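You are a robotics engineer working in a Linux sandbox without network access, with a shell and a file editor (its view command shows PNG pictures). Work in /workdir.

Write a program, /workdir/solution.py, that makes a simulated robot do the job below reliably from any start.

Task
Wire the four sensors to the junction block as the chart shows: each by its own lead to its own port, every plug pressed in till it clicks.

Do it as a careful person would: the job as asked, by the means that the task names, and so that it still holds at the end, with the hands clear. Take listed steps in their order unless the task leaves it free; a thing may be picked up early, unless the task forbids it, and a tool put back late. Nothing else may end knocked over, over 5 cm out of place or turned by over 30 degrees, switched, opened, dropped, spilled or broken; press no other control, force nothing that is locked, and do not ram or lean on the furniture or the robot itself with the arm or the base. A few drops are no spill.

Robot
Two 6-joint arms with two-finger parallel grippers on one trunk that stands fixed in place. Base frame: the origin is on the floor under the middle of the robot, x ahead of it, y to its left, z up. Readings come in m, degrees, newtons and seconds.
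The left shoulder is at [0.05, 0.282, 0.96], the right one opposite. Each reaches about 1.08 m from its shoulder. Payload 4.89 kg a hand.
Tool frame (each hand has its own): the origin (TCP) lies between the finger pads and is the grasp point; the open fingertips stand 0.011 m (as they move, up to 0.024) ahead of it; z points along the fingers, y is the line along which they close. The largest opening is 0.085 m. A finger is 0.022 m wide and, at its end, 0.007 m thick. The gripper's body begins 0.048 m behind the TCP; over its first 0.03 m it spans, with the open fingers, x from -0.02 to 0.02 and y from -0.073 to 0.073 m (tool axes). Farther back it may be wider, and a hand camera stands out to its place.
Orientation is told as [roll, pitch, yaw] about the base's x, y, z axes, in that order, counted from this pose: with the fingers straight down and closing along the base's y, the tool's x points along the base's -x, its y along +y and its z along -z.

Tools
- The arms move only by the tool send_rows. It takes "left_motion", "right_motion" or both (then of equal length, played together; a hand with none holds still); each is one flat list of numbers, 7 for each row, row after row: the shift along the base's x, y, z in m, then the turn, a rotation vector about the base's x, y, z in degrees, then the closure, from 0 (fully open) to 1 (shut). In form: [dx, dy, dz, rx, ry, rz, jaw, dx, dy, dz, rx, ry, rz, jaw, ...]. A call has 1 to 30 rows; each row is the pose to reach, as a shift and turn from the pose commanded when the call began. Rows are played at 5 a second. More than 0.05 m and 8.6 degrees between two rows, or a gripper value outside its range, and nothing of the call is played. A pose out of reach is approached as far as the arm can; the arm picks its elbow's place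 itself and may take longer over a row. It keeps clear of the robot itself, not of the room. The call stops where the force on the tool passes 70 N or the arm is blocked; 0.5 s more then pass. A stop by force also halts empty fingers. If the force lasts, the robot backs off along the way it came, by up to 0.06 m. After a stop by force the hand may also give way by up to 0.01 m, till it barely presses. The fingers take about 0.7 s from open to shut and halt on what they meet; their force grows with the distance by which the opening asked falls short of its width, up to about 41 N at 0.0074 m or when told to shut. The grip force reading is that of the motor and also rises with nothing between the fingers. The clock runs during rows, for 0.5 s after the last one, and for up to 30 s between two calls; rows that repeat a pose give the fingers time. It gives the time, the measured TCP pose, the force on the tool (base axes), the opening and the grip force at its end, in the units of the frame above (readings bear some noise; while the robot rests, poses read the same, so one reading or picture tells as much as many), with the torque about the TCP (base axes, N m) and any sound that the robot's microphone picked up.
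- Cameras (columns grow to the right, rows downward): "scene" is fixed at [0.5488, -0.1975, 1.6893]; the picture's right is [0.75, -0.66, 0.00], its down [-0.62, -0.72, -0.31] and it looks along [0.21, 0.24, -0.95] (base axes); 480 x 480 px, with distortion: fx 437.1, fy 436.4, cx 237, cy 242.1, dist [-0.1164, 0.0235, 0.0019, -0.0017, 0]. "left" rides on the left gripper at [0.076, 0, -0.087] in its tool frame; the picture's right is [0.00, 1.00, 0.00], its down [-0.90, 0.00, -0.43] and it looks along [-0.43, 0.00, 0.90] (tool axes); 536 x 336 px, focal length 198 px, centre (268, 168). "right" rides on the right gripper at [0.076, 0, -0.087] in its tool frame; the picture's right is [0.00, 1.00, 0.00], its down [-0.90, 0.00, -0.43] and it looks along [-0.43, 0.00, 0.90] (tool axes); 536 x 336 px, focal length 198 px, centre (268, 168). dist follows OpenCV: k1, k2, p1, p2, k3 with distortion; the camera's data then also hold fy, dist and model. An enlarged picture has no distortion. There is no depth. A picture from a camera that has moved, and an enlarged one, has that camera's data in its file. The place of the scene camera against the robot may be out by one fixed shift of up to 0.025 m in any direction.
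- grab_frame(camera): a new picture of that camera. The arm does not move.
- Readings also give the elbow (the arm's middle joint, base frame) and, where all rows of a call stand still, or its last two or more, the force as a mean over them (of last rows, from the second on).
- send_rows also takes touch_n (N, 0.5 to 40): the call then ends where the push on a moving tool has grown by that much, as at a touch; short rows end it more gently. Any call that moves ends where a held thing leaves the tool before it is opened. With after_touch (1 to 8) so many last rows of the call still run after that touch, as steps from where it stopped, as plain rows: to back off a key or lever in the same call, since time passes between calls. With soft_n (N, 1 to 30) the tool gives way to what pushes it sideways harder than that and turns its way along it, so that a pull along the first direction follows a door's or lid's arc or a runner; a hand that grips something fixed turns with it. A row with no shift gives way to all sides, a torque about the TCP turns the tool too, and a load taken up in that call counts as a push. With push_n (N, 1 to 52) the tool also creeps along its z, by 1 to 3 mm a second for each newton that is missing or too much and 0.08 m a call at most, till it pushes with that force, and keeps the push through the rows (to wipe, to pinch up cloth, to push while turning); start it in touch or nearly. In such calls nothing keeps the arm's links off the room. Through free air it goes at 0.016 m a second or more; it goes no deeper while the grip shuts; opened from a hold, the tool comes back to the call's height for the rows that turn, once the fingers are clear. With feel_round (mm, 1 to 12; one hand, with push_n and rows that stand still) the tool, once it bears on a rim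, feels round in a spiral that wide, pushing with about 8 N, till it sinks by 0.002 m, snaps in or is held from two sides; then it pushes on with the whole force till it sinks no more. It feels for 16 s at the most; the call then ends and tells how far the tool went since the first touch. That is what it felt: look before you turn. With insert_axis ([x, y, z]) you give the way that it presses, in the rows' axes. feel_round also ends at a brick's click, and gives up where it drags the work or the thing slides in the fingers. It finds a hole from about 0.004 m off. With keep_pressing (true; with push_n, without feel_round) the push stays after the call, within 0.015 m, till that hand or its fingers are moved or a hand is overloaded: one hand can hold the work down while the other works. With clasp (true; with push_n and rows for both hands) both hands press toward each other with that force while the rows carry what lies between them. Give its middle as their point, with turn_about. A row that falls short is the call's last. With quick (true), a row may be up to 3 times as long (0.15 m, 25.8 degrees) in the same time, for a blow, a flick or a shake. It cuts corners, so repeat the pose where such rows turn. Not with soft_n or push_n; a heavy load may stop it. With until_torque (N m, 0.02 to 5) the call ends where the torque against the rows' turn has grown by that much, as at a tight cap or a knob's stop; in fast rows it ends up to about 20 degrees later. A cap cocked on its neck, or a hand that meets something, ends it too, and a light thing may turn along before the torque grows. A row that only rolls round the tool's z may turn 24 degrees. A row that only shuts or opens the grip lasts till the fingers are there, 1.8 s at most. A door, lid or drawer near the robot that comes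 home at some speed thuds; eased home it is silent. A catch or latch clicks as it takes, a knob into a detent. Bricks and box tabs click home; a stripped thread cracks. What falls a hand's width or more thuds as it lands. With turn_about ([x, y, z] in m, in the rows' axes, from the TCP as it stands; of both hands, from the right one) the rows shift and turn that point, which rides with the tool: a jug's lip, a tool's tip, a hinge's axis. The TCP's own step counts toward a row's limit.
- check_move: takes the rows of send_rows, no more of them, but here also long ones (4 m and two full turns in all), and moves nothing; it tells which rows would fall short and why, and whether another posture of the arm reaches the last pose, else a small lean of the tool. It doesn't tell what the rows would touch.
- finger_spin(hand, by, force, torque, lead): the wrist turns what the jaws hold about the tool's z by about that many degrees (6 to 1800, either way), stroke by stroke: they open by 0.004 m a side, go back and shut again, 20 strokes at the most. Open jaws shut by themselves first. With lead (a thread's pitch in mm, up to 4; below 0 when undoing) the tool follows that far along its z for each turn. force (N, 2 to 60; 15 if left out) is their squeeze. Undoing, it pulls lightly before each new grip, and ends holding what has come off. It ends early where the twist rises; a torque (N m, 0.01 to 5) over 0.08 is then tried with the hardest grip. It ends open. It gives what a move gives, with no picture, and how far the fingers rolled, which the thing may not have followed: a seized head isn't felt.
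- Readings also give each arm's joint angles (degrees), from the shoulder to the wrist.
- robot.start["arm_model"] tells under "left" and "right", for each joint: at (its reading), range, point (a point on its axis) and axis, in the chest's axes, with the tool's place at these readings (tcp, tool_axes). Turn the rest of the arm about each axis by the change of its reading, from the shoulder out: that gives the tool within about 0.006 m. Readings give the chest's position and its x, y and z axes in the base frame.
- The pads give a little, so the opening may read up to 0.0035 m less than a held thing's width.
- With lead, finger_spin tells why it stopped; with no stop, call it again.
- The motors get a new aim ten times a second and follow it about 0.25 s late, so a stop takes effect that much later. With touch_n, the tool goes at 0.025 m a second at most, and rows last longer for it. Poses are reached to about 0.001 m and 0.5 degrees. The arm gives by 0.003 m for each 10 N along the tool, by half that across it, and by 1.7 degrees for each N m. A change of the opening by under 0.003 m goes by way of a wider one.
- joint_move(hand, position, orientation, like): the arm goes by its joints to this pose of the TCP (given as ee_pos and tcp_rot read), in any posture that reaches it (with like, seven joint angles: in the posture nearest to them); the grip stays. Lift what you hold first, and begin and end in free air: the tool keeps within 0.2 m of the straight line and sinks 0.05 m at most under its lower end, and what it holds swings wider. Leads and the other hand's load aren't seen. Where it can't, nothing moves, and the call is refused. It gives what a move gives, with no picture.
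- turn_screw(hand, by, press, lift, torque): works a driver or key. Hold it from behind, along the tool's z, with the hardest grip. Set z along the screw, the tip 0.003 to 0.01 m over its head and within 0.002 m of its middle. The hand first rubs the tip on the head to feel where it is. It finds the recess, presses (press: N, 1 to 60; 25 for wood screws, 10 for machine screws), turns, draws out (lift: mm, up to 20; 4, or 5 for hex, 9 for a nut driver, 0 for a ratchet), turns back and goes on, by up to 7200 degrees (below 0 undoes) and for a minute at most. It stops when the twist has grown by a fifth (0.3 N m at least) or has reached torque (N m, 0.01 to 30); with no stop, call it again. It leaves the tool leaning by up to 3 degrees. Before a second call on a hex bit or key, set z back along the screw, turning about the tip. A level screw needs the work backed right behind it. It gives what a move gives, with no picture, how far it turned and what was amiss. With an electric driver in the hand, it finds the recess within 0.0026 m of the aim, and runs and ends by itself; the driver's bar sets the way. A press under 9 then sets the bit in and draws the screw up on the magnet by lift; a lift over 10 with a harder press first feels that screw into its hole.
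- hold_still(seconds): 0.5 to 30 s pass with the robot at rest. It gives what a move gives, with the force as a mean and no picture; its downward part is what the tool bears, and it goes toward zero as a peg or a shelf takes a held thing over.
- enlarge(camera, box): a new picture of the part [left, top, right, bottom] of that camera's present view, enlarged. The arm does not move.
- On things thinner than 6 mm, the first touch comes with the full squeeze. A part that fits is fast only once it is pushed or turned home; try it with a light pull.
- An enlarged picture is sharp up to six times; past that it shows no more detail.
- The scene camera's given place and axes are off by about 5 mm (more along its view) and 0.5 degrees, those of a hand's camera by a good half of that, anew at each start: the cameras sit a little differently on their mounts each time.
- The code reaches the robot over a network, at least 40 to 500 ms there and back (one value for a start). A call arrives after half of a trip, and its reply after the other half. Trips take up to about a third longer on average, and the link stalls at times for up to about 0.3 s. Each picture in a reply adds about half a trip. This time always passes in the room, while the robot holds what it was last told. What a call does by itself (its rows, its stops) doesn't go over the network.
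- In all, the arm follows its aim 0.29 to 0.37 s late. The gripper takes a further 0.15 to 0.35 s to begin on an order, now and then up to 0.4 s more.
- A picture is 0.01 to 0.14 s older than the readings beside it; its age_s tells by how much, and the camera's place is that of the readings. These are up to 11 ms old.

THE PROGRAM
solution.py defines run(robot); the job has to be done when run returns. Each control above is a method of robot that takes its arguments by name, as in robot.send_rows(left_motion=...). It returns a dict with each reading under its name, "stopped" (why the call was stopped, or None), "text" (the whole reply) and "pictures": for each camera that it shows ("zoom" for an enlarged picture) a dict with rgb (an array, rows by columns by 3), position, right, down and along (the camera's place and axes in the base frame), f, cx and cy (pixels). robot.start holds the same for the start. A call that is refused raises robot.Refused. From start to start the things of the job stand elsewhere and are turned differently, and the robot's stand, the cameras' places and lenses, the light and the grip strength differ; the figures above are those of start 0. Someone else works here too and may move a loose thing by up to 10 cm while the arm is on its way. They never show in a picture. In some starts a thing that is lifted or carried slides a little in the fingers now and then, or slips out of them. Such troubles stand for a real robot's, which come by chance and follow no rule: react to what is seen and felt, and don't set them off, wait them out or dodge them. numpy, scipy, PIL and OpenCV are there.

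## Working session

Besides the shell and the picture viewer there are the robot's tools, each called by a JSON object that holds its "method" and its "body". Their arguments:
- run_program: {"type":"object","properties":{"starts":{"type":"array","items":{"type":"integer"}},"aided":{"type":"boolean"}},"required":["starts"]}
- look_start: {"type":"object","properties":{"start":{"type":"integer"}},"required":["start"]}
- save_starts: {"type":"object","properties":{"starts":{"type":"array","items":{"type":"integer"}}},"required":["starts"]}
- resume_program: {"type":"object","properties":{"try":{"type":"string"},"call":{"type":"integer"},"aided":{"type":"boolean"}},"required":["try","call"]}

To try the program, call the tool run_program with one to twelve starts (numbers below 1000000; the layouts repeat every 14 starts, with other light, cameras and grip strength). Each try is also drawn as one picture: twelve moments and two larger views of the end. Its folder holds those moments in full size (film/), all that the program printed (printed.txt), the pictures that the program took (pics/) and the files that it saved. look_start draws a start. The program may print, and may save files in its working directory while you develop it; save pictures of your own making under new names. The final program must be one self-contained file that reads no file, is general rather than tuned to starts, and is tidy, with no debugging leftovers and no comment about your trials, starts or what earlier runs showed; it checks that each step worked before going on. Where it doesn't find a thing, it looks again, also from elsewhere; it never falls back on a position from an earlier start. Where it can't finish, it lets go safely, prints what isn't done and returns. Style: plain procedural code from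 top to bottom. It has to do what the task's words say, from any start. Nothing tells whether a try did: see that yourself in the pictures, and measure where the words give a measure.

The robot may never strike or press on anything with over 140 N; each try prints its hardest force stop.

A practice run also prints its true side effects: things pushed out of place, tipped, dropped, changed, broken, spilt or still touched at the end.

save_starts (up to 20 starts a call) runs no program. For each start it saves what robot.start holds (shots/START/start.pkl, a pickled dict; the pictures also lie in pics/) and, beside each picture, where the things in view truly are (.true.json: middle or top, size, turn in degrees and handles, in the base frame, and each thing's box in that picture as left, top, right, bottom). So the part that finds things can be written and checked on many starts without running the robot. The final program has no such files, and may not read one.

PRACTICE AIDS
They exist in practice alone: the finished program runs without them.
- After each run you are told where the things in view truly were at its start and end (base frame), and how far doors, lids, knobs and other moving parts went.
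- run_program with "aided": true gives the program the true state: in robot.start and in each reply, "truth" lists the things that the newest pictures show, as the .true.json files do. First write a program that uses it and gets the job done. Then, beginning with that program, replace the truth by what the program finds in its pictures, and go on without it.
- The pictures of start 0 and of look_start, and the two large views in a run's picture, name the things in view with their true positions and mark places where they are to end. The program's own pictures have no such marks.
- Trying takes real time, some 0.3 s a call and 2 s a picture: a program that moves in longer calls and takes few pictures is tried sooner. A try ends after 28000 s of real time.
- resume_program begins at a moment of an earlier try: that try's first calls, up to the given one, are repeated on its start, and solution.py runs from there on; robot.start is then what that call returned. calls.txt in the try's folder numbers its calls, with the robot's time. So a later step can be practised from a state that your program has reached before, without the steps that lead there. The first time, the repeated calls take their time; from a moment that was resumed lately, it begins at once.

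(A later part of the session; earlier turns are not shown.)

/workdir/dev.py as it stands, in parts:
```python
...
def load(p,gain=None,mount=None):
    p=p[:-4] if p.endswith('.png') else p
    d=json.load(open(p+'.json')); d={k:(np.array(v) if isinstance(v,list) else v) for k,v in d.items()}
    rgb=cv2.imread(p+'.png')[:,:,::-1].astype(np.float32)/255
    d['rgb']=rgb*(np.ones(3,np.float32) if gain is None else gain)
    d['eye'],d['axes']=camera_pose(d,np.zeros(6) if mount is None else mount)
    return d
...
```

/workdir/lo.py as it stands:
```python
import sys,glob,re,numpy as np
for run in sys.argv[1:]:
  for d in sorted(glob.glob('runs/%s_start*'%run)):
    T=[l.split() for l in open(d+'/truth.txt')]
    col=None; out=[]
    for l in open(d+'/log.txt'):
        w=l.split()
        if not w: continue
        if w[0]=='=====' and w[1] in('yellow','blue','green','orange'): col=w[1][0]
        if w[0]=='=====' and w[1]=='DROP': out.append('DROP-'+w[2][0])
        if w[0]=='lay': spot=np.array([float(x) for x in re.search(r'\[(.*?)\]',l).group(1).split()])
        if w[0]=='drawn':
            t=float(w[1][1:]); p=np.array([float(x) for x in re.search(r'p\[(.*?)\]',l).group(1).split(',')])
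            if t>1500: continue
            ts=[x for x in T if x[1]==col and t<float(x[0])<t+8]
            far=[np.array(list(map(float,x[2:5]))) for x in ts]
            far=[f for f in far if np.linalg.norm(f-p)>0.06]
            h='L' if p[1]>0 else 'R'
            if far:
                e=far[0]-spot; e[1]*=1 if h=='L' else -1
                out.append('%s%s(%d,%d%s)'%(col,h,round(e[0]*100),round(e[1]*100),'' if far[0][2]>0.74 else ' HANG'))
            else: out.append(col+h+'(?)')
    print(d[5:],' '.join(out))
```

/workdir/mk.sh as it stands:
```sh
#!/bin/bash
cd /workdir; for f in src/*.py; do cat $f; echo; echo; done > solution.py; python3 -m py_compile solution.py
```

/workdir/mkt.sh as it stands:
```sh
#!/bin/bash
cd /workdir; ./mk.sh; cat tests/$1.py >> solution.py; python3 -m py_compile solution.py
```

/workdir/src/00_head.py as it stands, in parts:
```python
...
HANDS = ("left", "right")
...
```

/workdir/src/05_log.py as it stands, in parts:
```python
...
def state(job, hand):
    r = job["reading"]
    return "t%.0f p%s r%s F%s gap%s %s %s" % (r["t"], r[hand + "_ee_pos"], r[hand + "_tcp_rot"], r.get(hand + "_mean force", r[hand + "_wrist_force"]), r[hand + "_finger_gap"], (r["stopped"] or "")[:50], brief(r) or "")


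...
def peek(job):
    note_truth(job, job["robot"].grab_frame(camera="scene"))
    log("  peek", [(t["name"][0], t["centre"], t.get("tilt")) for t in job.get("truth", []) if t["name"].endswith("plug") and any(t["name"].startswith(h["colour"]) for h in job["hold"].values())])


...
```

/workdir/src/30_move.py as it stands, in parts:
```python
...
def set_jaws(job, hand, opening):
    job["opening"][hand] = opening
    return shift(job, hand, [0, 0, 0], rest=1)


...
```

View /workdir/v/a.png

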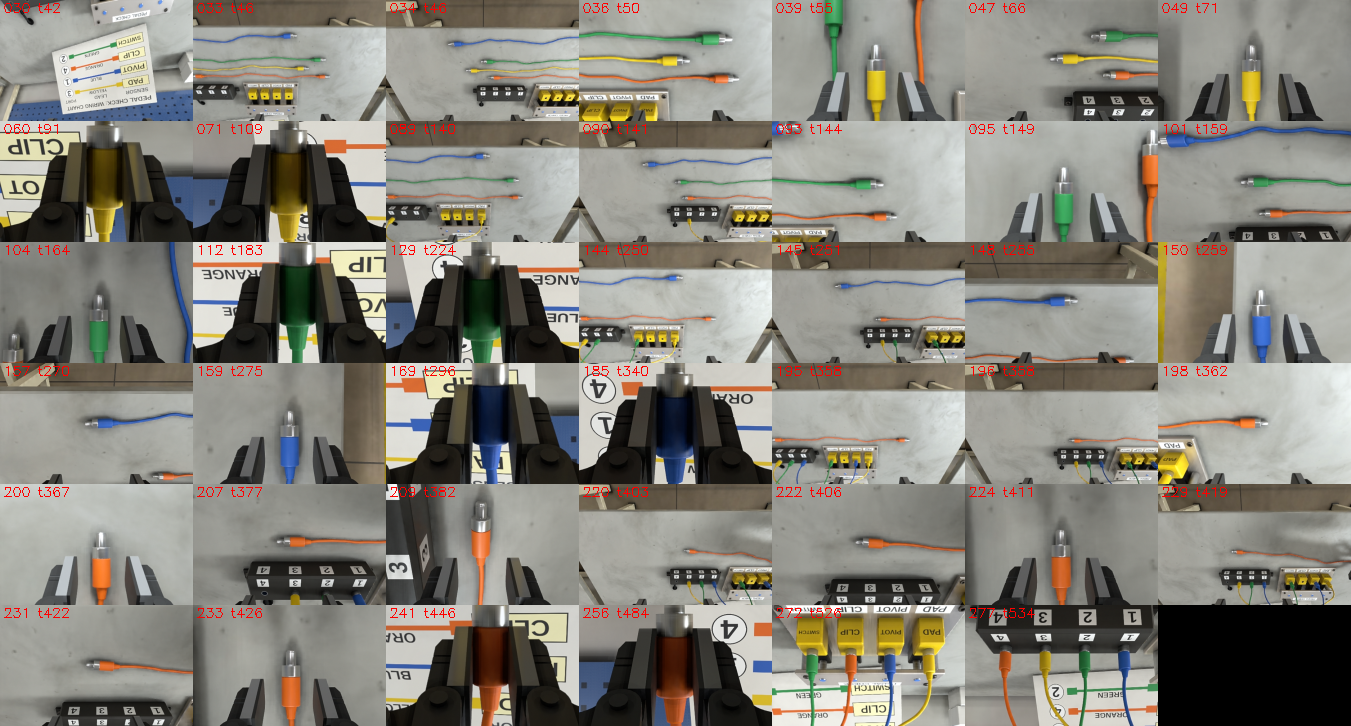

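{"method": "run_program", "body": {"starts": [28012,128029,228037,328042,428062,528079,628087,728106,828118,928127,58149,78172]}}

```text
start 28012: the program ran to its end; ended at 454 s after 214 calls; force stops 0; side effects: none; picture: runs/037_start28012/film.png
truly, at the start (base frame, m): yellow lead middle [0.774, -0.051, 0.743]; yellow plug middle [0.773, 0.209, 0.747], turned 55.0 degrees; yellow plug middle [0.776, -0.311, 0.747], turned 51.0 degrees; blue lead middle [0.681, -0.057, 0.743]; blue plug middle [0.69, 0.203, 0.747], turned 53.0 degrees; blue plug middle [0.671, -0.317, 0.747], turned 34.0 degrees; orange lead middle [0.804, 0.049, 0.743]; orange plug middle [0.801, 0.309, 0.747], turned 44.0 degrees; orange plug middle [0.807, -0.211, 0.747], turned 50.0 degrees; green lead middle [0.723, -0.031, 0.743]; green plug middle [0.728, 0.229, 0.747], turned 48.0 degrees; green plug middle [0.718, -0.291, 0.747], turned 45.0 degrees
truly, at the end (base frame, m): yellow lead middle [0.9, -0.027, 0.896]; yellow plug middle [0.885, 0.163, 0.803], turned -1.0 degrees; yellow plug middle [0.885, -0.211, 0.803], turned -179.0 degrees; blue lead middle [0.901, 0.004, 0.934]; blue plug middle [0.885, 0.111, 0.803], turned 4.0 degrees; blue plug middle [0.885, -0.108, 0.803], turned 180.0 degrees; orange lead middle [0.895, -0.1, 0.913]; orange plug middle [0.885, 0.059, 0.803], turned -2.0 degrees; orange plug middle [0.885, -0.264, 0.803], turned -178.0 degrees; green lead middle [0.903, -0.084, 0.936]; green plug middle [0.885, 0.007, 0.803], turned 2.0 degrees; green plug middle [0.885, -0.16, 0.803], turned 180.0 degrees

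start 128029: the program ran to its end; ended at 533 s after 224 calls; force stops 0; side effects: none; picture: runs/037_start128029/film.png
truly, at the start (base frame, m): yellow lead middle [0.799, 0.033, 0.745]; yellow plug middle [0.76, 0.284, 0.747], turned 25.0 degrees; yellow plug middle [0.773, -0.225, 0.747], turned 175.0 degrees; blue lead middle [0.683, 0.108, 0.743]; blue plug middle [0.678, 0.368, 0.747], turned 56.0 degrees; blue plug middle [0.688, -0.152, 0.747], turned 37.0 degrees; orange lead middle [0.819, 0.06, 0.743]; orange plug middle [0.815, 0.32, 0.747], turned 43.0 degrees; orange plug middle [0.832, -0.199, 0.747], turned 54.0 degrees; green lead middle [0.79, -0.049, 0.743]; green plug middle [0.741, 0.206, 0.747], turned 54.0 degrees; green plug middle [0.835, -0.304, 0.747], turned 57.0 degrees
truly, at the end (base frame, m): yellow lead middle [0.927, 0.076, 0.869]; yellow plug middle [0.885, 0.262, 0.803], turned 36.0 degrees; yellow plug middle [0.885, -0.111, 0.803], turned 145.0 degrees; blue lead middle [0.937, 0.104, 0.918]; blue plug middle [0.885, 0.211, 0.803], turned 0.0 degrees; blue plug middle [0.885, -0.007, 0.803], turned 180.0 degrees; orange lead middle [0.921, 0.008, 0.901]; orange plug middle [0.885, 0.159, 0.803], turned 21.0 degrees; orange plug middle [0.885, -0.163, 0.803], turned -178.0 degrees; green lead middle [0.948, 0.015, 0.912]; green plug middle [0.885, 0.107, 0.803], turned -2.0 degrees; green plug middle [0.885, -0.059, 0.803], turned 176.0 degrees

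start 228037: the program ran to its end; ended at 417 s after 211 calls; force stops 0; side effects: none; picture: runs/037_start228037/film.png
truly, at the start (base frame, m): yellow lead middle [0.758, 0.04, 0.745]; yellow plug middle [0.794, 0.287, 0.747], turned 60.0 degrees; yellow plug middle [0.611, -0.138, 0.729], turned -153.0 degrees; blue lead middle [0.755, -0.133, 0.743]; blue plug middle [0.752, 0.127, 0.747], turned 45.0 degrees; blue plug middle [0.775, -0.393, 0.747], turned 42.0 degrees; orange lead middle [0.766, 0.051, 0.744]; orange plug middle [0.734, 0.308, 0.747], turned 54.0 degrees; orange plug middle [0.806, -0.205, 0.747], turned 56.0 degrees; green lead middle [0.713, -0.06, 0.743]; green plug middle [0.741, 0.199, 0.747], turned 42.0 degrees; green plug middle [0.686, -0.318, 0.747], turned 40.0 degrees
truly, at the end (base frame, m): yellow lead middle [0.913, -0.029, 0.893]; yellow plug middle [0.885, 0.163, 0.803], turned 4.0 degrees; yellow plug middle [0.885, -0.211, 0.803], turned 175.0 degrees; blue lead middle [0.911, -0.043, 0.893]; blue plug middle [0.885, 0.111, 0.803], turned 3.0 degrees; blue plug middle [0.885, -0.107, 0.803], turned 177.0 degrees; orange lead middle [0.932, -0.098, 0.896]; orange plug middle [0.885, 0.059, 0.803], turned -11.0 degrees; orange plug middle [0.885, -0.263, 0.803], turned -172.0 degrees; green lead middle [0.948, -0.089, 0.908]; green plug middle [0.886, 0.007, 0.803], turned -2.0 degrees; green plug middle [0.885, -0.159, 0.803], turned -179.0 degrees

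start 328042: the program ran to its end; ended at 472 s after 226 calls; force stops 0; side effects: none; picture: runs/037_start328042/film.png
truly, at the start (base frame, m): yellow lead middle [0.756, 0.001, 0.743]; yellow plug middle [0.732, 0.26, 0.747], turned 58.0 degrees; yellow plug middle [0.787, -0.258, 0.747], turned 83.0 degrees; blue lead middle [0.679, -0.107, 0.743]; blue plug middle [0.675, 0.153, 0.747], turned 56.0 degrees; blue plug middle [0.684, -0.366, 0.747], turned 37.0 degrees; orange lead middle [0.806, -0.137, 0.743]; orange plug middle [0.785, 0.117, 0.748], turned -126.0 degrees; orange plug middle [0.797, -0.397, 0.747], turned 45.0 degrees; green lead middle [0.802, -0.029, 0.745]; green plug middle [0.831, 0.227, 0.747], turned 38.0 degrees; green plug middle [0.743, -0.276, 0.748], turned -114.0 degrees
truly, at the end (base frame, m): yellow lead middle [0.891, -0.077, 0.897]; yellow plug middle [0.885, 0.113, 0.803], turned -2.0 degrees; yellow plug middle [0.885, -0.261, 0.803], turned -178.0 degrees; blue lead middle [0.951, -0.043, 0.904]; blue plug middle [0.885, 0.061, 0.803], turned 1.0 degrees; blue plug middle [0.885, -0.157, 0.803], turned 177.0 degrees; orange lead middle [0.901, -0.15, 0.913]; orange plug middle [0.885, 0.008, 0.803], turned 1.0 degrees; orange plug middle [0.885, -0.314, 0.803], turned -179.0 degrees; green lead middle [0.96, -0.131, 0.892]; green plug middle [0.885, -0.043, 0.803], turned 11.0 degrees; green plug middle [0.884, -0.209, 0.803], turned 177.0 degrees

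start 428062: the program ran to its end; ended at 500 s after 219 calls; force stops 0; side effects: none; picture: runs/037_start428062/film.png
truly, at the start (base frame, m): yellow lead middle [0.774, -0.051, 0.743]; yellow plug middle [0.773, 0.209, 0.747], turned 55.0 degrees; yellow plug middle [0.776, -0.311, 0.747], turned 51.0 degrees; blue lead middle [0.681, -0.057, 0.743]; blue plug middle [0.69, 0.203, 0.747], turned 53.0 degrees; blue plug middle [0.671, -0.317, 0.747], turned 34.0 degrees; orange lead middle [0.804, 0.049, 0.743]; orange plug middle [0.801, 0.309, 0.747], turned 44.0 degrees; orange plug middle [0.807, -0.211, 0.747], turned 50.0 degrees; green lead middle [0.723, -0.031, 0.743]; green plug middle [0.728, 0.229, 0.747], turned 48.0 degrees; green plug middle [0.718, -0.291, 0.747], turned 45.0 degrees
truly, at the end (base frame, m): yellow lead middle [0.917, -0.025, 0.886]; yellow plug middle [0.885, 0.163, 0.803], turned 1.0 degrees; yellow plug middle [0.886, -0.211, 0.803], turned 179.0 degrees; blue lead middle [0.939, 0.004, 0.919]; blue plug middle [0.885, 0.111, 0.803], turned -1.0 degrees; blue plug middle [0.886, -0.107, 0.803], turned 179.0 degrees; orange lead middle [0.922, -0.099, 0.904]; orange plug middle [0.885, 0.059, 0.803], turned 2.0 degrees; orange plug middle [0.885, -0.263, 0.803], turned 177.0 degrees; green lead middle [0.942, -0.085, 0.916]; green plug middle [0.885, 0.007, 0.803], turned 2.0 degrees; green plug middle [0.884, -0.159, 0.803], turned -175.0 degrees

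start 528079: the program ran to its end; ended at 493 s after 230 calls; force stops 0; side effects: none; picture: runs/037_start528079/film.png
truly, at the start (base frame, m): yellow lead middle [0.799, 0.033, 0.745]; yellow plug middle [0.76, 0.284, 0.747], turned 25.0 degrees; yellow plug middle [0.773, -0.225, 0.747], turned 175.0 degrees; blue lead middle [0.683, 0.108, 0.743]; blue plug middle [0.678, 0.368, 0.747], turned 56.0 degrees; blue plug middle [0.688, -0.152, 0.747], turned 37.0 degrees; orange lead middle [0.819, 0.06, 0.743]; orange plug middle [0.815, 0.32, 0.747], turned 43.0 degrees; orange plug middle [0.832, -0.199, 0.747], turned 54.0 degrees; green lead middle [0.79, -0.049, 0.743]; green plug middle [0.741, 0.206, 0.747], turned 54.0 degrees; green plug middle [0.835, -0.304, 0.747], turned 57.0 degrees
truly, at the end (base frame, m): yellow lead middle [0.921, 0.077, 0.883]; yellow plug middle [0.885, 0.263, 0.803], turned 36.0 degrees; yellow plug middle [0.885, -0.111, 0.803], turned 146.0 degrees; blue lead middle [0.937, 0.105, 0.919]; blue plug middle [0.885, 0.211, 0.803], turned 1.0 degrees; blue plug middle [0.885, -0.007, 0.803], turned 176.0 degrees; orange lead middle [0.922, 0.005, 0.903]; orange plug middle [0.886, 0.159, 0.803], turned 6.0 degrees; orange plug middle [0.885, -0.163, 0.803], turned -177.0 degrees; green lead middle [0.951, 0.021, 0.909]; green plug middle [0.885, 0.107, 0.803], turned -1.0 degrees; green plug middle [0.885, -0.059, 0.803], turned 178.0 degrees

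start 628087: the program ran to its end; ended at 440 s after 205 calls; force stops 0; side effects: none; picture: runs/037_start628087/film.png
truly, at the start (base frame, m): yellow lead middle [0.758, 0.04, 0.745]; yellow plug middle [0.794, 0.287, 0.747], turned 60.0 degrees; yellow plug middle [0.611, -0.138, 0.729], turned -153.0 degrees; blue lead middle [0.755, -0.133, 0.743]; blue plug middle [0.752, 0.127, 0.747], turned 45.0 degrees; blue plug middle [0.775, -0.393, 0.747], turned 42.0 degrees; orange lead middle [0.766, 0.051, 0.744]; orange plug middle [0.734, 0.308, 0.747], turned 54.0 degrees; orange plug middle [0.806, -0.205, 0.747], turned 56.0 degrees; green lead middle [0.713, -0.06, 0.743]; green plug middle [0.741, 0.199, 0.747], turned 42.0 degrees; green plug middle [0.686, -0.318, 0.747], turned 40.0 degrees
truly, at the end (base frame, m): yellow lead middle [0.915, -0.029, 0.892]; yellow plug middle [0.885, 0.163, 0.803], turned -5.0 degrees; yellow plug middle [0.885, -0.211, 0.803], turned -178.0 degrees; blue lead middle [0.909, -0.044, 0.894]; blue plug middle [0.885, 0.11, 0.803], turned 4.0 degrees; blue plug middle [0.886, -0.107, 0.803], turned -179.0 degrees; orange lead middle [0.927, -0.1, 0.902]; orange plug middle [0.885, 0.059, 0.803], turned -7.0 degrees; orange plug middle [0.886, -0.263, 0.803], turned -166.0 degrees; green lead middle [0.939, -0.078, 0.92]; green plug middle [0.885, 0.007, 0.803], turned -1.0 degrees; green plug middle [0.885, -0.159, 0.803], turned 177.0 degrees

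start 728106: the program ran to its end; ended at 497 s after 236 calls; force stops 0; side effects: none; picture: runs/037_start728106/film.png
truly, at the start (base frame, m): yellow lead middle [0.756, 0.001, 0.743]; yellow plug middle [0.732, 0.26, 0.747], turned 58.0 degrees; yellow plug middle [0.787, -0.258, 0.747], turned 83.0 degrees; blue lead middle [0.679, -0.106, 0.743]; blue plug middle [0.675, 0.154, 0.747], turned 56.0 degrees; blue plug middle [0.684, -0.366, 0.747], turned 37.0 degrees; orange lead middle [0.806, -0.137, 0.743]; orange plug middle [0.785, 0.118, 0.748], turned -126.0 degrees; orange plug middle [0.797, -0.397, 0.747], turned 46.0 degrees; green lead middle [0.802, -0.029, 0.745]; green plug middle [0.831, 0.228, 0.747], turned 38.0 degrees; green plug middle [0.743, -0.276, 0.748], turned -114.0 degrees
truly, at the end (base frame, m): yellow lead middle [0.895, -0.077, 0.897]; yellow plug middle [0.885, 0.113, 0.803], turned 4.0 degrees; yellow plug middle [0.884, -0.261, 0.803], turned 176.0 degrees; blue lead middle [0.952, -0.042, 0.902]; blue plug middle [0.885, 0.061, 0.803], turned 0.0 degrees; blue plug middle [0.886, -0.157, 0.803], turned 179.0 degrees; orange lead middle [0.901, -0.149, 0.913]; orange plug middle [0.885, 0.009, 0.803], turned 2.0 degrees; orange plug middle [0.886, -0.313, 0.803], turned 179.0 degrees; green lead middle [0.963, -0.13, 0.889]; green plug middle [0.885, -0.043, 0.803], turned 0.0 degrees; green plug middle [0.886, -0.209, 0.803], turned -180.0 degrees

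start 828118: the program ran to its end; ended at 405 s after 214 calls; force stops 0; side effects: none; picture: runs/037_start828118/film.png
truly, at the start (base frame, m): yellow lead middle [0.729, -0.087, 0.744]; yellow plug middle [0.73, 0.173, 0.747], turned 52.0 degrees; yellow plug middle [0.715, -0.346, 0.747], turned 62.0 degrees; blue lead middle [0.683, 0.071, 0.743]; blue plug middle [0.743, 0.324, 0.747], turned 46.0 degrees; blue plug middle [0.624, -0.182, 0.747], turned 25.0 degrees; orange lead middle [0.762, -0.045, 0.744]; orange plug middle [0.759, 0.214, 0.747], turned 2.0 degrees; orange plug middle [0.741, -0.302, 0.747], turned 167.0 degrees; green lead middle [0.731, -0.149, 0.743]; green plug middle [0.68, 0.1, 0.748], turned -87.0 degrees; green plug middle [0.784, -0.399, 0.747], turned 95.0 degrees
truly, at the end (base frame, m): yellow lead middle [0.858, -0.027, 0.893]; yellow plug middle [0.835, 0.163, 0.803], turned -2.0 degrees; yellow plug middle [0.835, -0.211, 0.803], turned -178.0 degrees; blue lead middle [0.853, -0.004, 0.844]; blue plug middle [0.835, 0.111, 0.803], turned -3.0 degrees; blue plug middle [0.834, -0.107, 0.803], turned -180.0 degrees; orange lead middle [0.869, -0.1, 0.904]; orange plug middle [0.835, 0.059, 0.803], turned 16.0 degrees; orange plug middle [0.835, -0.263, 0.803], turned 161.0 degrees; green lead middle [0.882, -0.088, 0.919]; green plug middle [0.835, 0.007, 0.803], turned 17.0 degrees; green plug middle [0.834, -0.159, 0.803], turned 178.0 degrees

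start 928127: the program ran to its end; ended at 484 s after 226 calls; force stops 0; side effects: none; picture: runs/037_start928127/film.png
truly, at the start (base frame, m): yellow lead middle [0.708, -0.107, 0.745]; yellow plug middle [0.709, 0.131, 0.747], turned -28.0 degrees; yellow plug middle [0.714, -0.345, 0.747], turned 156.0 degrees; blue lead middle [0.718, -0.022, 0.743]; blue plug middle [0.735, 0.237, 0.747], turned 53.0 degrees; blue plug middle [0.696, -0.28, 0.747], turned 36.0 degrees; orange lead middle [0.75, -0.103, 0.743]; orange plug middle [0.747, 0.157, 0.747], turned 43.0 degrees; orange plug middle [0.753, -0.363, 0.747], turned 54.0 degrees; green lead middle [0.656, -0.068, 0.743]; green plug middle [0.665, 0.192, 0.747], turned 47.0 degrees; green plug middle [0.647, -0.327, 0.747], turned 45.0 degrees
truly, at the end (base frame, m): yellow lead middle [0.866, -0.073, 0.891]; yellow plug middle [0.835, 0.113, 0.803], turned 1.0 degrees; yellow plug middle [0.835, -0.261, 0.803], turned 175.0 degrees; blue lead middle [0.887, -0.067, 0.88]; blue plug middle [0.835, 0.061, 0.803], turned -101.0 degrees; blue plug middle [0.836, -0.157, 0.803], turned -79.0 degrees; orange lead middle [0.892, -0.148, 0.886]; orange plug middle [0.835, 0.009, 0.803], turned -1.0 degrees; orange plug middle [0.836, -0.313, 0.803], turned 177.0 degrees; green lead middle [0.914, -0.131, 0.887]; green plug middle [0.835, -0.043, 0.803], turned 2.0 degrees; green plug middle [0.835, -0.209, 0.803], turned 179.0 degrees

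start 58149: the program ran to its end; ended at 447 s after 215 calls; force stops 0; side effects: none; picture: runs/037_start58149/film.png
truly, at the start (base frame, m): yellow lead middle [0.742, 0.121, 0.744]; yellow plug middle [0.725, 0.38, 0.747], turned -178.0 degrees; yellow plug middle [0.748, -0.137, 0.747], turned -2.0 degrees; blue lead middle [0.704, -0.05, 0.746]; blue plug middle [0.677, 0.208, 0.747], turned -2.0 degrees; blue plug middle [0.742, -0.307, 0.747], turned -174.0 degrees; orange lead middle [0.821, 0.164, 0.743]; orange plug middle [0.837, 0.423, 0.747], turned 39.0 degrees; orange plug middle [0.809, -0.096, 0.747], turned 46.0 degrees; green lead middle [0.708, 0.01, 0.743]; green plug middle [0.758, 0.262, 0.747], turned 36.0 degrees; green plug middle [0.722, -0.245, 0.747], turned 69.0 degrees
truly, at the end (base frame, m): yellow lead middle [0.91, 0.073, 0.893]; yellow plug middle [0.885, 0.263, 0.803], turned -34.0 degrees; yellow plug middle [0.885, -0.111, 0.803], turned -152.0 degrees; blue lead middle [0.92, 0.098, 0.921]; blue plug middle [0.885, 0.211, 0.803], turned 144.0 degrees; blue plug middle [0.885, -0.007, 0.803], turned 34.0 degrees; orange lead middle [0.908, 0.0, 0.911]; orange plug middle [0.885, 0.159, 0.803], turned -1.0 degrees; orange plug middle [0.885, -0.163, 0.803], turned -178.0 degrees; green lead middle [0.928, 0.014, 0.927]; green plug middle [0.886, 0.107, 0.803], turned 1.0 degrees; green plug middle [0.885, -0.059, 0.803], turned -179.0 degrees

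start 78172: the program ran to its end; ended at 391 s after 198 calls; force stops 0; side effects: none; picture: runs/037_start78172/film.png
truly, at the start (base frame, m): yellow lead middle [0.765, -0.025, 0.743]; yellow plug middle [0.822, 0.227, 0.747], turned 28.0 degrees; yellow plug middle [0.716, -0.279, 0.747], turned 39.0 degrees; blue lead middle [0.683, -0.267, 0.743]; blue plug middle [0.642, -0.011, 0.747], turned 64.0 degrees; blue plug middle [0.724, -0.524, 0.747], turned 45.0 degrees; orange lead middle [0.769, -0.193, 0.744]; orange plug middle [0.744, 0.064, 0.747], turned -3.0 degrees; orange plug middle [0.774, -0.453, 0.747], turned 66.0 degrees; green lead middle [0.643, -0.094, 0.743]; green plug middle [0.621, 0.165, 0.747], turned 54.0 degrees; green plug middle [0.666, -0.353, 0.747], turned 52.0 degrees
truly, at the end (base frame, m): yellow lead middle [0.844, -0.126, 0.897]; yellow plug middle [0.835, 0.063, 0.803], turned 0.0 degrees; yellow plug middle [0.835, -0.311, 0.803], turned 179.0 degrees; blue lead middle [0.857, -0.096, 0.933]; blue plug middle [0.835, 0.011, 0.803], turned -1.0 degrees; blue plug middle [0.835, -0.207, 0.803], turned 179.0 degrees; orange lead middle [0.849, -0.199, 0.913]; orange plug middle [0.835, -0.041, 0.803], turned 1.0 degrees; orange plug middle [0.835, -0.363, 0.803], turned -178.0 degrees; green lead middle [0.86, -0.186, 0.934]; green plug middle [0.835, -0.093, 0.803], turned -1.0 degrees; green plug middle [0.835, -0.259, 0.803], turned 180.0 degrees
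```

```bash
cd /workdir; cat runs/03[67]_start*/printed.txt | wc -c; cat > cnt.py <<'EOF'
import sys,glob,json,cv2,collections
for run in sys.argv[1:]:
  for d in sorted(glob.glob('runs/%s_start*'%run),key=lambda d:int(d.split('start')[1])%14):
    fs=sorted(glob.glob(d+'/pics/*_zoom.json'),key=lambda f:int(f.split('/')[-1].split('_')[0]))
    f0=None; s=''
    for f in fs[11:]:
        j=json.load(open(f)); cy=j['cy']; z=j['f']
        k='W' if z<380 else 'n' if z<480 else 'r' if z<560 else 'h' if z<750 else 'H'
        s+=k
    print('%-16s L%-2d holds %d lay %d  %s'%(d[5:],int(d.split('start')[1])%14,s.count('H'),open(d+'/calls.txt').read().count('hold_still'),s))
EOF
python3 cnt.py 036 037
```

```text
0
036_start1400    L0  holds 8 lay 0  WWnhnhHHWWnhnhWnhHHWWnhnhHHWWnhnhHHrr
036_start2815    L1  holds 8 lay 0  WWnhnhHHWWnhnhHHWWnhnhHHWWnhnhHHrr
036_start4230    L2  holds 8 lay 0  WWnhnhHHWWnhnhHHWWnhnhHHWWnhnhWnhWnhHHrr
036_start5645    L3  holds 8 lay 0  WWnhnhWnhHHWWnhnhHHWWnhnhHHWWnhnhHHrr
036_start7060    L4  holds 8 lay 0  WWnhnhWnhHHWWnhnhHHWWnhnhWnhHHWWnhnhHHrr
036_start8475    L5  holds 8 lay 1  WWnhWWnhnhWnhHHWWnhnhWnhWnhWnhHHWWnhnhHHWWnhnhHHrr
036_start9890    L6  holds 8 lay 0  WWnhnhHHWWnhnhWnhHHWWnhnhHHWWnhnhHHrr
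036_start11305   L7  holds 8 lay 0  WWnhnhHHWWnhnhHHWWnhnhHHWWnhnhWnhHHrr
036_start12720   L8  holds 8 lay 2  WWnhnhHHWWnhWnWnhWnhHHWWnhnhHHWWnhnhHHrr
036_start14135   L9  holds 8 lay 0  WWWnhnhHHWWnhnhHHWWnhnhHHWWnhnhWnhHHrr
036_start15550   L10 holds 8 lay 0  WWnhnhHHWWnhnhHHWWnhnhWnhHHWWnhnhHHrr
036_start16965   L11 holds 8 lay 1  WWWnhnhHHWWnhnWnhWnhWnhHHWWnhnhHHWWnhnhHHrr
037_start828118  L4  holds 8 lay 0  WWnhnhWnhHHWWnhnhHHWWnhnhWnhHHWWnhnhHHrr
037_start628087  L5  holds 8 lay 0  WWnhWWnhnhHHWWnhnhHHWWnhnhHHWWnhnhHHrr
037_start228037  L5  holds 8 lay 0  WWnhWWnhnhHHWWnhnhHHWWnhnhHHWWnhnhHHrr
037_start58149   L7  holds 8 lay 0  WWnhnhHHWWnhnhHHWWnhnhHHWWnhnhWnhWnhHHrr
037_start328042  L8  holds 8 lay 2  WWnhnhHHWWnhWnWnhWnhHHWWnhnhHHWWnhnhHHrr
037_start728106  L8  holds 8 lay 2  WWnhnhHHWWnhWnWnhWnhHHWWnhnhHHWWnhnhHHrr
037_start78172   L10 holds 8 lay 0  WWnhnhHHWWnhnhHHWWnhnhWnhHHWWnhnhHHrr
037_start928127  L11 holds 8 lay 2  WWnhnhHHWWnhnWnhWnhHHWWnhnhHHWWnhWnhHHrr
037_start428062  L12 holds 8 lay 1  WWnhnhHHWWnhnhHHWWnhnhHHWWnhnhWnhWnhHHrr
037_start28012   L12 holds 8 lay 0  WWnhnhHHWWnhnhHHWWnhnhHHWWnhnhWnhHHrr
037_start528079  L13 holds 8 lay 1  WWWnhnhHHWWnhnhHHWWnhnhHHWWnhnWnhWnhHHrr
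037_start128029  L13 holds 8 lay 2  WWnhnWnhHHWWnhnhHHWWnhnhHHWWnhnWnhWnhHHrr
```

```bash
cd /workdir; cat > tests/drop2.py <<'EOF'
import sys as _sys
_travel, _run, _send = travel, run, send
_plan, _count = [], {}
TIME_LIMIT = 1300


def send(job, rows, **options):
    inside = _sys._getframe(3).f_code.co_name == "lay_out" and list(rows)[0] in job["hold"]
    if inside:
        peek(job)
    return _send(job, rows, **options)


def travel(job, *stages, **options):
    ok = _travel(job, *stages, **options)
    frame = _sys._getframe(1)
    who = frame.f_code.co_name
    if who == "lay_out" and list(stages[0])[0] in job["hold"]:
        peek(job)
        log("  ---")
    if who == "carry" and job["hold"]:
        key = frame.f_locals["colour"]
        _count[key] = _count.get(key, 0) + 1
        for event in list(_plan):
            if event[:2] == (key, _count[key]) and event[2] in job["hold"]:
                _plan.remove(event)
                log("===== DROP", event[2], state(job, event[2]))
                set_jaws(job, event[2], 0.04)
                set_jaws(job, event[2], 0.0)
                return False
    return ok


def run(robot):
    rng = np.random.default_rng(int(robot.start["pictures"]["scene"]["rgb"].sum()))
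    for colour in ("blue", "green"):
        _plan.append((colour, 1, HANDS[rng.integers(2)]))
    _run(robot)
EOF
./mkt.sh drop2
```

```text
(no output)
```

{"method": "run_program", "body": {"starts": [14,16,24,27,35,58,59,52], "aided": true}}

```text
start 14: the program ran to its end; ended at 734 s after 294 calls; force stops 0; side effects: none; picture: runs/038_start14/film.png
truly, at the start (base frame, m): yellow lead middle [0.736, -0.018, 0.744]; yellow plug middle [0.722, 0.242, 0.747], turned 54.0 degrees; yellow plug middle [0.726, -0.277, 0.747], turned 50.0 degrees; blue lead middle [0.625, -0.013, 0.743]; blue plug middle [0.629, 0.247, 0.747], turned 55.0 degrees; blue plug middle [0.622, -0.273, 0.747], turned 35.0 degrees; orange lead middle [0.708, 0.07, 0.745]; orange plug middle [0.745, 0.326, 0.747], turned -1.0 degrees; orange plug middle [0.633, -0.179, 0.748], turned -180.0 degrees; green lead middle [0.681, 0.011, 0.744]; green plug middle [0.693, 0.269, 0.747], turned 172.0 degrees; green plug middle [0.705, -0.248, 0.747], turned 8.0 degrees
truly, at the end (base frame, m): yellow lead middle [0.878, 0.022, 0.87]; yellow plug middle [0.836, 0.212, 0.803], turned -146.0 degrees; yellow plug middle [0.835, -0.161, 0.803], turned -49.0 degrees; blue lead middle [0.922, 0.054, 0.852]; blue plug middle [0.835, 0.161, 0.803], turned 2.0 degrees; blue plug middle [0.835, -0.057, 0.803], turned 162.0 degrees; orange lead middle [0.832, -0.054, 0.917]; orange plug middle [0.836, 0.109, 0.803], turned -175.0 degrees; orange plug middle [0.835, -0.213, 0.803], turned -6.0 degrees; green lead middle [0.91, -0.042, 0.893]; green plug middle [0.835, 0.057, 0.803], turned -7.0 degrees; green plug middle [0.834, -0.109, 0.803], turned -175.0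 degrees

start 16: the program ran to its end; ended at 505 s after 265 calls; force stops 0; side effects: none; picture: runs/038_start16/film.png
truly, at the start (base frame, m): yellow lead middle [0.777, -0.045, 0.743]; yellow plug middle [0.775, 0.215, 0.747], turned 55.0 degrees; yellow plug middle [0.778, -0.305, 0.747], turned 51.0 degrees; blue lead middle [0.671, -0.096, 0.743]; blue plug middle [0.66, 0.163, 0.747], turned 57.0 degrees; blue plug middle [0.681, -0.356, 0.747], turned 38.0 degrees; orange lead middle [0.811, 0.046, 0.743]; orange plug middle [0.812, 0.306, 0.747], turned 43.0 degrees; orange plug middle [0.81, -0.214, 0.747], turned 50.0 degrees; green lead middle [0.741, 0.015, 0.743]; green plug middle [0.74, 0.275, 0.747], turned 49.0 degrees; green plug middle [0.743, -0.245, 0.747], turned 47.0 degrees
truly, at the end (base frame, m): yellow lead middle [0.93, -0.032, 0.868]; yellow plug middle [0.885, 0.163, 0.803], turned -2.0 degrees; yellow plug middle [0.885, -0.211, 0.803], turned 176.0 degrees; blue lead middle [0.965, 0.005, 0.884]; blue plug middle [0.885, 0.111, 0.803], turned 1.0 degrees; blue plug middle [0.885, -0.107, 0.803], turned 179.0 degrees; orange lead middle [0.901, -0.105, 0.913]; orange plug middle [0.885, 0.059, 0.803], turned 1.0 degrees; orange plug middle [0.885, -0.263, 0.803], turned 179.0 degrees; green lead middle [0.928, -0.113, 0.873]; green plug middle [0.886, 0.006, 0.803], turned 1.0 degrees; green plug middle [0.886, -0.16, 0.803], turned 179.0 degrees

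start 24: the program ran to its end; ended at 749 s after 322 calls; force stops 0; side effects: none; picture: runs/038_start24/film.png
truly, at the start (base frame, m): yellow lead middle [0.765, -0.025, 0.743]; yellow plug middle [0.822, 0.227, 0.747], turned 28.0 degrees; yellow plug middle [0.716, -0.279, 0.747], turned 39.0 degrees; blue lead middle [0.683, -0.267, 0.743]; blue plug middle [0.642, -0.01, 0.747], turned 64.0 degrees; blue plug middle [0.725, -0.524, 0.747], turned 45.0 degrees; orange lead middle [0.769, -0.193, 0.744]; orange plug middle [0.744, 0.064, 0.747], turned -3.0 degrees; orange plug middle [0.774, -0.453, 0.747], turned 66.0 degrees; green lead middle [0.644, -0.094, 0.743]; green plug middle [0.621, 0.165, 0.747], turned 54.0 degrees; green plug middle [0.666, -0.353, 0.747], turned 52.0 degrees
truly, at the end (base frame, m): yellow lead middle [0.85, -0.126, 0.896]; yellow plug middle [0.835, 0.063, 0.803], turned 3.0 degrees; yellow plug middle [0.835, -0.311, 0.803], turned 177.0 degrees; blue lead middle [0.919, -0.092, 0.874]; blue plug middle [0.835, 0.011, 0.803], turned -1.0 degrees; blue plug middle [0.836, -0.207, 0.803], turned 177.0 degrees; orange lead middle [0.867, -0.198, 0.908]; orange plug middle [0.835, -0.041, 0.803], turned 2.0 degrees; orange plug middle [0.836, -0.363, 0.803], turned 179.0 degrees; green lead middle [0.921, -0.18, 0.861]; green plug middle [0.835, -0.093, 0.803], turned -2.0 degrees; green plug middle [0.835, -0.259, 0.803], turned -175.0 degrees

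start 27: the program ran to its end; ended at 645 s after 305 calls; force stops 0; side effects: none; picture: runs/038_start27/film.png
truly, at the start (base frame, m): yellow lead middle [0.799, 0.033, 0.745]; yellow plug middle [0.76, 0.284, 0.747], turned 25.0 degrees; yellow plug middle [0.773, -0.225, 0.747], turned 175.0 degrees; blue lead middle [0.683, 0.108, 0.743]; blue plug middle [0.678, 0.368, 0.747], turned 56.0 degrees; blue plug middle [0.688, -0.152, 0.747], turned 37.0 degrees; orange lead middle [0.819, 0.06, 0.743]; orange plug middle [0.815, 0.32, 0.747], turned 43.0 degrees; orange plug middle [0.832, -0.199, 0.747], turned 54.0 degrees; green lead middle [0.79, -0.049, 0.743]; green plug middle [0.741, 0.206, 0.747], turned 54.0 degrees; green plug middle [0.835, -0.304, 0.747], turned 57.0 degrees
truly, at the end (base frame, m): yellow lead middle [0.917, 0.075, 0.881]; yellow plug middle [0.885, 0.263, 0.803], turned 38.0 degrees; yellow plug middle [0.885, -0.111, 0.803], turned 141.0 degrees; blue lead middle [0.968, 0.117, 0.841]; blue plug middle [0.885, 0.211, 0.803], turned 3.0 degrees; blue plug middle [0.885, -0.007, 0.803], turned 177.0 degrees; orange lead middle [0.932, 0.003, 0.892]; orange plug middle [0.885, 0.159, 0.803], turned 18.0 degrees; orange plug middle [0.885, -0.164, 0.803], turned -179.0 degrees; green lead middle [0.917, -0.019, 0.835]; green plug middle [0.885, 0.107, 0.803], turned 2.0 degrees; green plug middle [0.885, -0.059, 0.803], turned -178.0 degrees

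start 35: the program ran to its end; ended at 619 s after 284 calls; force stops 0; side effects: none; picture: runs/038_start35/film.png
truly, at the start (base frame, m): yellow lead middle [0.742, 0.121, 0.744]; yellow plug middle [0.725, 0.38, 0.747], turned -178.0 degrees; yellow plug middle [0.748, -0.137, 0.747], turned -2.0 degrees; blue lead middle [0.704, -0.05, 0.746]; blue plug middle [0.677, 0.208, 0.747], turned -2.0 degrees; blue plug middle [0.742, -0.307, 0.747], turned -174.0 degrees; orange lead middle [0.821, 0.164, 0.743]; orange plug middle [0.837, 0.423, 0.747], turned 39.0 degrees; orange plug middle [0.809, -0.096, 0.747], turned 46.0 degrees; green lead middle [0.708, 0.01, 0.743]; green plug middle [0.758, 0.262, 0.747], turned 36.0 degrees; green plug middle [0.722, -0.245, 0.747], turned 69.0 degrees
truly, at the end (base frame, m): yellow lead middle [0.923, 0.074, 0.876]; yellow plug middle [0.885, 0.263, 0.803], turned -16.0 degrees; yellow plug middle [0.885, -0.111, 0.803], turned -165.0 degrees; blue lead middle [0.96, 0.099, 0.868]; blue plug middle [0.885, 0.211, 0.803], turned 147.0 degrees; blue plug middle [0.885, -0.007, 0.803], turned 30.0 degrees; orange lead middle [0.905, 0.0, 0.912]; orange plug middle [0.885, 0.158, 0.803], turned 3.0 degrees; orange plug middle [0.885, -0.163, 0.803], turned -178.0 degrees; green lead middle [0.959, 0.011, 0.896]; green plug middle [0.886, 0.107, 0.803], turned 1.0 degrees; green plug middle [0.885, -0.059, 0.803], turned 177.0 degrees

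start 58: the program ran to its end; ended at 594 s after 266 calls; force stops 0; side effects: none; picture: runs/038_start58/film.png
truly, at the start (base frame, m): yellow lead middle [0.777, -0.045, 0.743]; yellow plug middle [0.775, 0.215, 0.747], turned 55.0 degrees; yellow plug middle [0.778, -0.305, 0.747], turned 51.0 degrees; blue lead middle [0.671, -0.096, 0.743]; blue plug middle [0.66, 0.163, 0.747], turned 57.0 degrees; blue plug middle [0.681, -0.356, 0.747], turned 38.0 degrees; orange lead middle [0.811, 0.046, 0.743]; orange plug middle [0.812, 0.306, 0.747], turned 43.0 degrees; orange plug middle [0.81, -0.214, 0.747], turned 50.0 degrees; green lead middle [0.741, 0.015, 0.743]; green plug middle [0.74, 0.275, 0.747], turned 49.0 degrees; green plug middle [0.743, -0.245, 0.747], turned 47.0 degrees
truly, at the end (base frame, m): yellow lead middle [0.926, -0.025, 0.869]; yellow plug middle [0.885, 0.163, 0.803], turned 0.0 degrees; yellow plug middle [0.885, -0.211, 0.803], turned 179.0 degrees; blue lead middle [0.963, 0.007, 0.885]; blue plug middle [0.885, 0.111, 0.803], turned 1.0 degrees; blue plug middle [0.884, -0.107, 0.803], turned -175.0 degrees; orange lead middle [0.901, -0.099, 0.913]; orange plug middle [0.885, 0.059, 0.803], turned 3.0 degrees; orange plug middle [0.885, -0.263, 0.803], turned -177.0 degrees; green lead middle [0.968, -0.085, 0.88]; green plug middle [0.885, 0.007, 0.803], turned 2.0 degrees; green plug middle [0.885, -0.159, 0.803], turned -179.0 degrees

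start 59: the program ran to its end; ended at 710 s after 286 calls; force stops 0; side effects: none; picture: runs/038_start59/film.png
truly, at the start (base frame, m): yellow lead middle [0.82, 0.09, 0.744]; yellow plug middle [0.853, 0.346, 0.747], turned 49.0 degrees; yellow plug middle [0.759, -0.16, 0.748], turned -105.0 degrees; blue lead middle [0.675, -0.022, 0.743]; blue plug middle [0.674, 0.238, 0.747], turned 55.0 degrees; blue plug middle [0.675, -0.282, 0.747], turned 36.0 degrees; orange lead middle [0.791, -0.027, 0.743]; orange plug middle [0.798, 0.228, 0.747], turned 17.0 degrees; orange plug middle [0.799, -0.279, 0.747], turned 22.0 degrees; green lead middle [0.723, 0.044, 0.743]; green plug middle [0.728, 0.304, 0.747], turned 48.0 degrees; green plug middle [0.718, -0.216, 0.747], turned 46.0 degrees
truly, at the end (base frame, m): yellow lead middle [0.922, 0.021, 0.872]; yellow plug middle [0.885, 0.212, 0.803], turned 2.0 degrees; yellow plug middle [0.885, -0.161, 0.803], turned 127.0 degrees; blue lead middle [0.957, 0.057, 0.895]; blue plug middle [0.884, 0.161, 0.803], turned 1.0 degrees; blue plug middle [0.885, -0.058, 0.803], turned 179.0 degrees; orange lead middle [0.943, -0.046, 0.881]; orange plug middle [0.885, 0.109, 0.803], turned -1.0 degrees; orange plug middle [0.886, -0.213, 0.803], turned -180.0 degrees; green lead middle [0.96, -0.046, 0.894]; green plug middle [0.886, 0.057, 0.803], turned -1.0 degrees; green plug middle [0.885, -0.109, 0.803], turned 178.0 degrees

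start 52: the program ran to its end; ended at 621 s after 290 calls; force stops 0; side effects: none; picture: runs/038_start52/film.png
truly, at the start (base frame, m): yellow lead middle [0.765, -0.025, 0.743]; yellow plug middle [0.822, 0.227, 0.747], turned 28.0 degrees; yellow plug middle [0.716, -0.279, 0.747], turned 39.0 degrees; blue lead middle [0.683, -0.267, 0.743]; blue plug middle [0.642, -0.011, 0.747], turned 64.0 degrees; blue plug middle [0.724, -0.524, 0.747], turned 45.0 degrees; orange lead middle [0.769, -0.193, 0.744]; orange plug middle [0.744, 0.064, 0.747], turned -3.0 degrees; orange plug middle [0.774, -0.453, 0.747], turned 66.0 degrees; green lead middle [0.643, -0.094, 0.743]; green plug middle [0.621, 0.165, 0.747], turned 54.0 degrees; green plug middle [0.666, -0.353, 0.747], turned 52.0 degrees
truly, at the end (base frame, m): yellow lead middle [0.845, -0.126, 0.897]; yellow plug middle [0.834, 0.063, 0.803], turned 1.0 degrees; yellow plug middle [0.835, -0.311, 0.803], turned -180.0 degrees; blue lead middle [0.919, -0.094, 0.865]; blue plug middle [0.835, 0.01, 0.803], turned -3.0 degrees; blue plug middle [0.836, -0.207, 0.803], turned -179.0 degrees; orange lead middle [0.857, -0.2, 0.911]; orange plug middle [0.835, -0.041, 0.803], turned 19.0 degrees; orange plug middle [0.836, -0.363, 0.803], turned 163.0 degrees; green lead middle [0.922, -0.191, 0.867]; green plug middle [0.836, -0.094, 0.803], turned 1.0 degrees; green plug middle [0.836, -0.26, 0.803], turned 163.0 degrees
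```

```bash
cd /workdir; python3 lo.py 038; python3 sm.py 038 | grep -v "^  stand" | cut -c1-260
```

```text
038_start14 DROP-r bL(2,0) yR(-1,2) DROP-r gL(0,0)
038_start16 DROP-r gL(0,0) DROP-l bR(1,0)
038_start24 DROP-l gR(1,2) gR(3,0) DROP-l bR(-17,33 HANG) bR(-2,0)
038_start27 DROP-l gR(-6,1) DROP-r bL(0,0) oL(1,0)
038_start35 DROP-r bL(0,2) DROP-r gL(2,0)
038_start52 DROP-r gL(-1,1) DROP-l bR(4,0) bR(1,0)
038_start58 DROP-r gL(2,0) DROP-l bR(1,0)
038_start59 DROP-r gL(3,0) DROP-l bR(3,0)
038_start14:
  blue: L-held R-held
  DROP right t99 p[0.6557, -0.2326, 0.8917] r[-0.2, 16.4, 74.8] F[0.0, 0.2, -0.4] gap0.0149: GAP0.0004 drawn R-held feel press SLID[2.1, 0.2, 0.6] t1 press
  yellow: R-held drawn (move) L-held setdown L-held press SLID[2.5, -0.4, -2.3] t1 feel press centre press?
  green: L-held R-held
  DROP right t467 p[0.7084, -0.2096, 0.8914] r[0.3, 14.9, 82.8] F[0.0, 0.1, 0.1] gap0.0148: GAP0.0 drawn R-held SLID[0.1, 0.3, 0.0] t6 press SLID[2.3, 0.2, -2.2] t1 feel press centre press?
  orange: L-held R-held press SLID[2.3, -0.2, -1.6] t1 feel press centre press?
038_start16:
  yellow: L-held R-held press press
  green: L-held R-held
  DROP right t147 p[0.7541, -0.2058, 0.8908] r[0.2, 14.9, 75.9] F[0.4, -0.1, -0.4] gap0.0146: GAP0.0 drawn R-held press press
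  blue: L-held R-held
  DROP left t287 p[0.6968, 0.1261, 0.8909] r[-0.3, 14.7, -73.9] F[0.4, 0.7, -1.0] gap0.0151: GAP0.0 drawn L-held press press
  orange: L-held (move) R-held STOP[stopped in row 5 (right hand): the held thing left the tool; the commanded pose is] setdown R-held press press
038_start24:
  green: L-held R-held
  DROP left t88 p[0.6556, 0.1278, 0.8907] r[0.1, 14.9, -71.0] F[0.5, 0.4, 0.4] gap0.015: GAP0.0 drawn L-cramped drawn (move) L-held setdown L-held press feel press? centre press?
  blue: L-held R-held
  DROP left t351 p[0.674, -0.0471, 0.8914] r[0.0, 15.0, -67.2] F[0.8, -1.0, 0.7] gap0.0148: GAP0.0002 drawn drawn (move) L-held setdown L-held press SLID[1.3, -0.6, -0.2] t7 press? centre press
  orange: R-held (move) L-held press press
  yellow: L-held R-held press press
038_start27:
  yellow: L-held R-held press press
  green: L-held R-held
  DROP left t154 p[0.7561, 0.1686, 0.8912] r[-0.3, 13.8, -68.4] F[-0.7, 0.3, 0.1] gap0.0146: GAP0.0 drawn L-held setdown L-held feel press SLID[-0.6, -0.1, -0.3] t5 press
  blue: L-held R-held
  DROP right t336 p[0.7133, -0.1155, 0.8905] r[-0.3, 15.2, 78.1] F[0.6, -0.9, 0.0] gap0.0148: GAP0.0004 drawn R-held feel press centre press? press
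  orange: (move) L-held (move) R-cramped drawn R-held setdown L-held press feel press centre press?
038_start35:
  blue: L-held R-held
  DROP right t85 p[0.7472, -0.2688, 0.8895] r[0.5, 15.2, 80.6] F[0.4, 0.0, 0.1] gap0.0147: GAP0.0003 drawn R-held press feel press centre press?
  yellow: L-held R-held press feel press
  green: L-held R-held
  DROP right t340 p[0.7415, -0.2092, 0.89] r[0.3, 11.4, 85.7] F[0.8, 0.3, 0.2] gap0.0149: GAP0.0001 drawn R-held press feel press
  orange: L-held (move) R-held setdown R-missed R-held feel press press centre press?
038_start52:
  green: L-held R-held
  DROP right t80 p[0.6822, -0.3159, 0.8906] r[-0.3, 14.9, 79.9] F[-0.3, -0.3, -0.1] gap0.015: GAP0.0 drawn R-held SLID[4.4, -0.1, -0.1] t3 press SLID[0.4, 0.5, 0.7] t5 press
  blue: L-held R-held
  DROP left t233 p[0.67, -0.0455, 0.8901] r[0.1, 15.0, -66.3] F[-0.5, 0.1, -0.1] gap0.0149: GAP0.0001 drawn L-cramped drawn (move) L-held setdown L-held feel press SLID[0.8, -0.4, 0.8] t9 feel press? centre press
  orange: L-held R-held press SLID[1.3, 0.1, -0.3] t4 press
  yellow: L-held R-held feel press? press
038_start58:
  yellow: L-held R-held press SLID[1.9, -0.3, -2.1] t1 press
  green: L-held R-held
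  DROP right t165 p[0.7526, -0.2058, 0.8912] r[0.0, 15.1, 76.4] F[-0.1, -0.6, -0.7] gap0.0147: GAP0.0 drawn R-held press SLID[2.6, -0.3, -0.1] t0 press
  blue: L-held R-held
  DROP left t322 p[0.6966, 0.127, 0.8909] r[-0.2, 13.1, -73.3] F[-0.1, 0.4, 0.2] gap0.0148: GAP0.0002 drawn L-held press SLID[1.4, 0.1, -2.4] t1 feel press? centre press
  orange: L-held (move) R-held setdown R-held press SLID[2.3, -0.1, 0.2] t1 press
038_start59:
  yellow: L-held R-held press SLID[-0.8, 0.0, -3.2] t1 feel setdown R-held press
  orange: L-held R-held press SLID[-1.2, 0.5, -2.1] t4 press
  green: L-held R-held
  DROP right t353 p[0.7372, -0.1794, 0.8905] r[0.0, 15.1, 74.0] F[-0.5, -0.1, -0.7] gap0.0148: GAP0.0001 drawn R-held SLID[1.5, 0.2, -0.2] t6 feel press centre press? press
  blue: L-held R-held
  DROP left t544 p[0.7049, 0.2013, 0.8909] r[0.1, 15.2, -75.6] F[0.0, 0.5, 0.2] gap0.0145: GAP0.0 drawn L-held feel press? feel press centre press?
```

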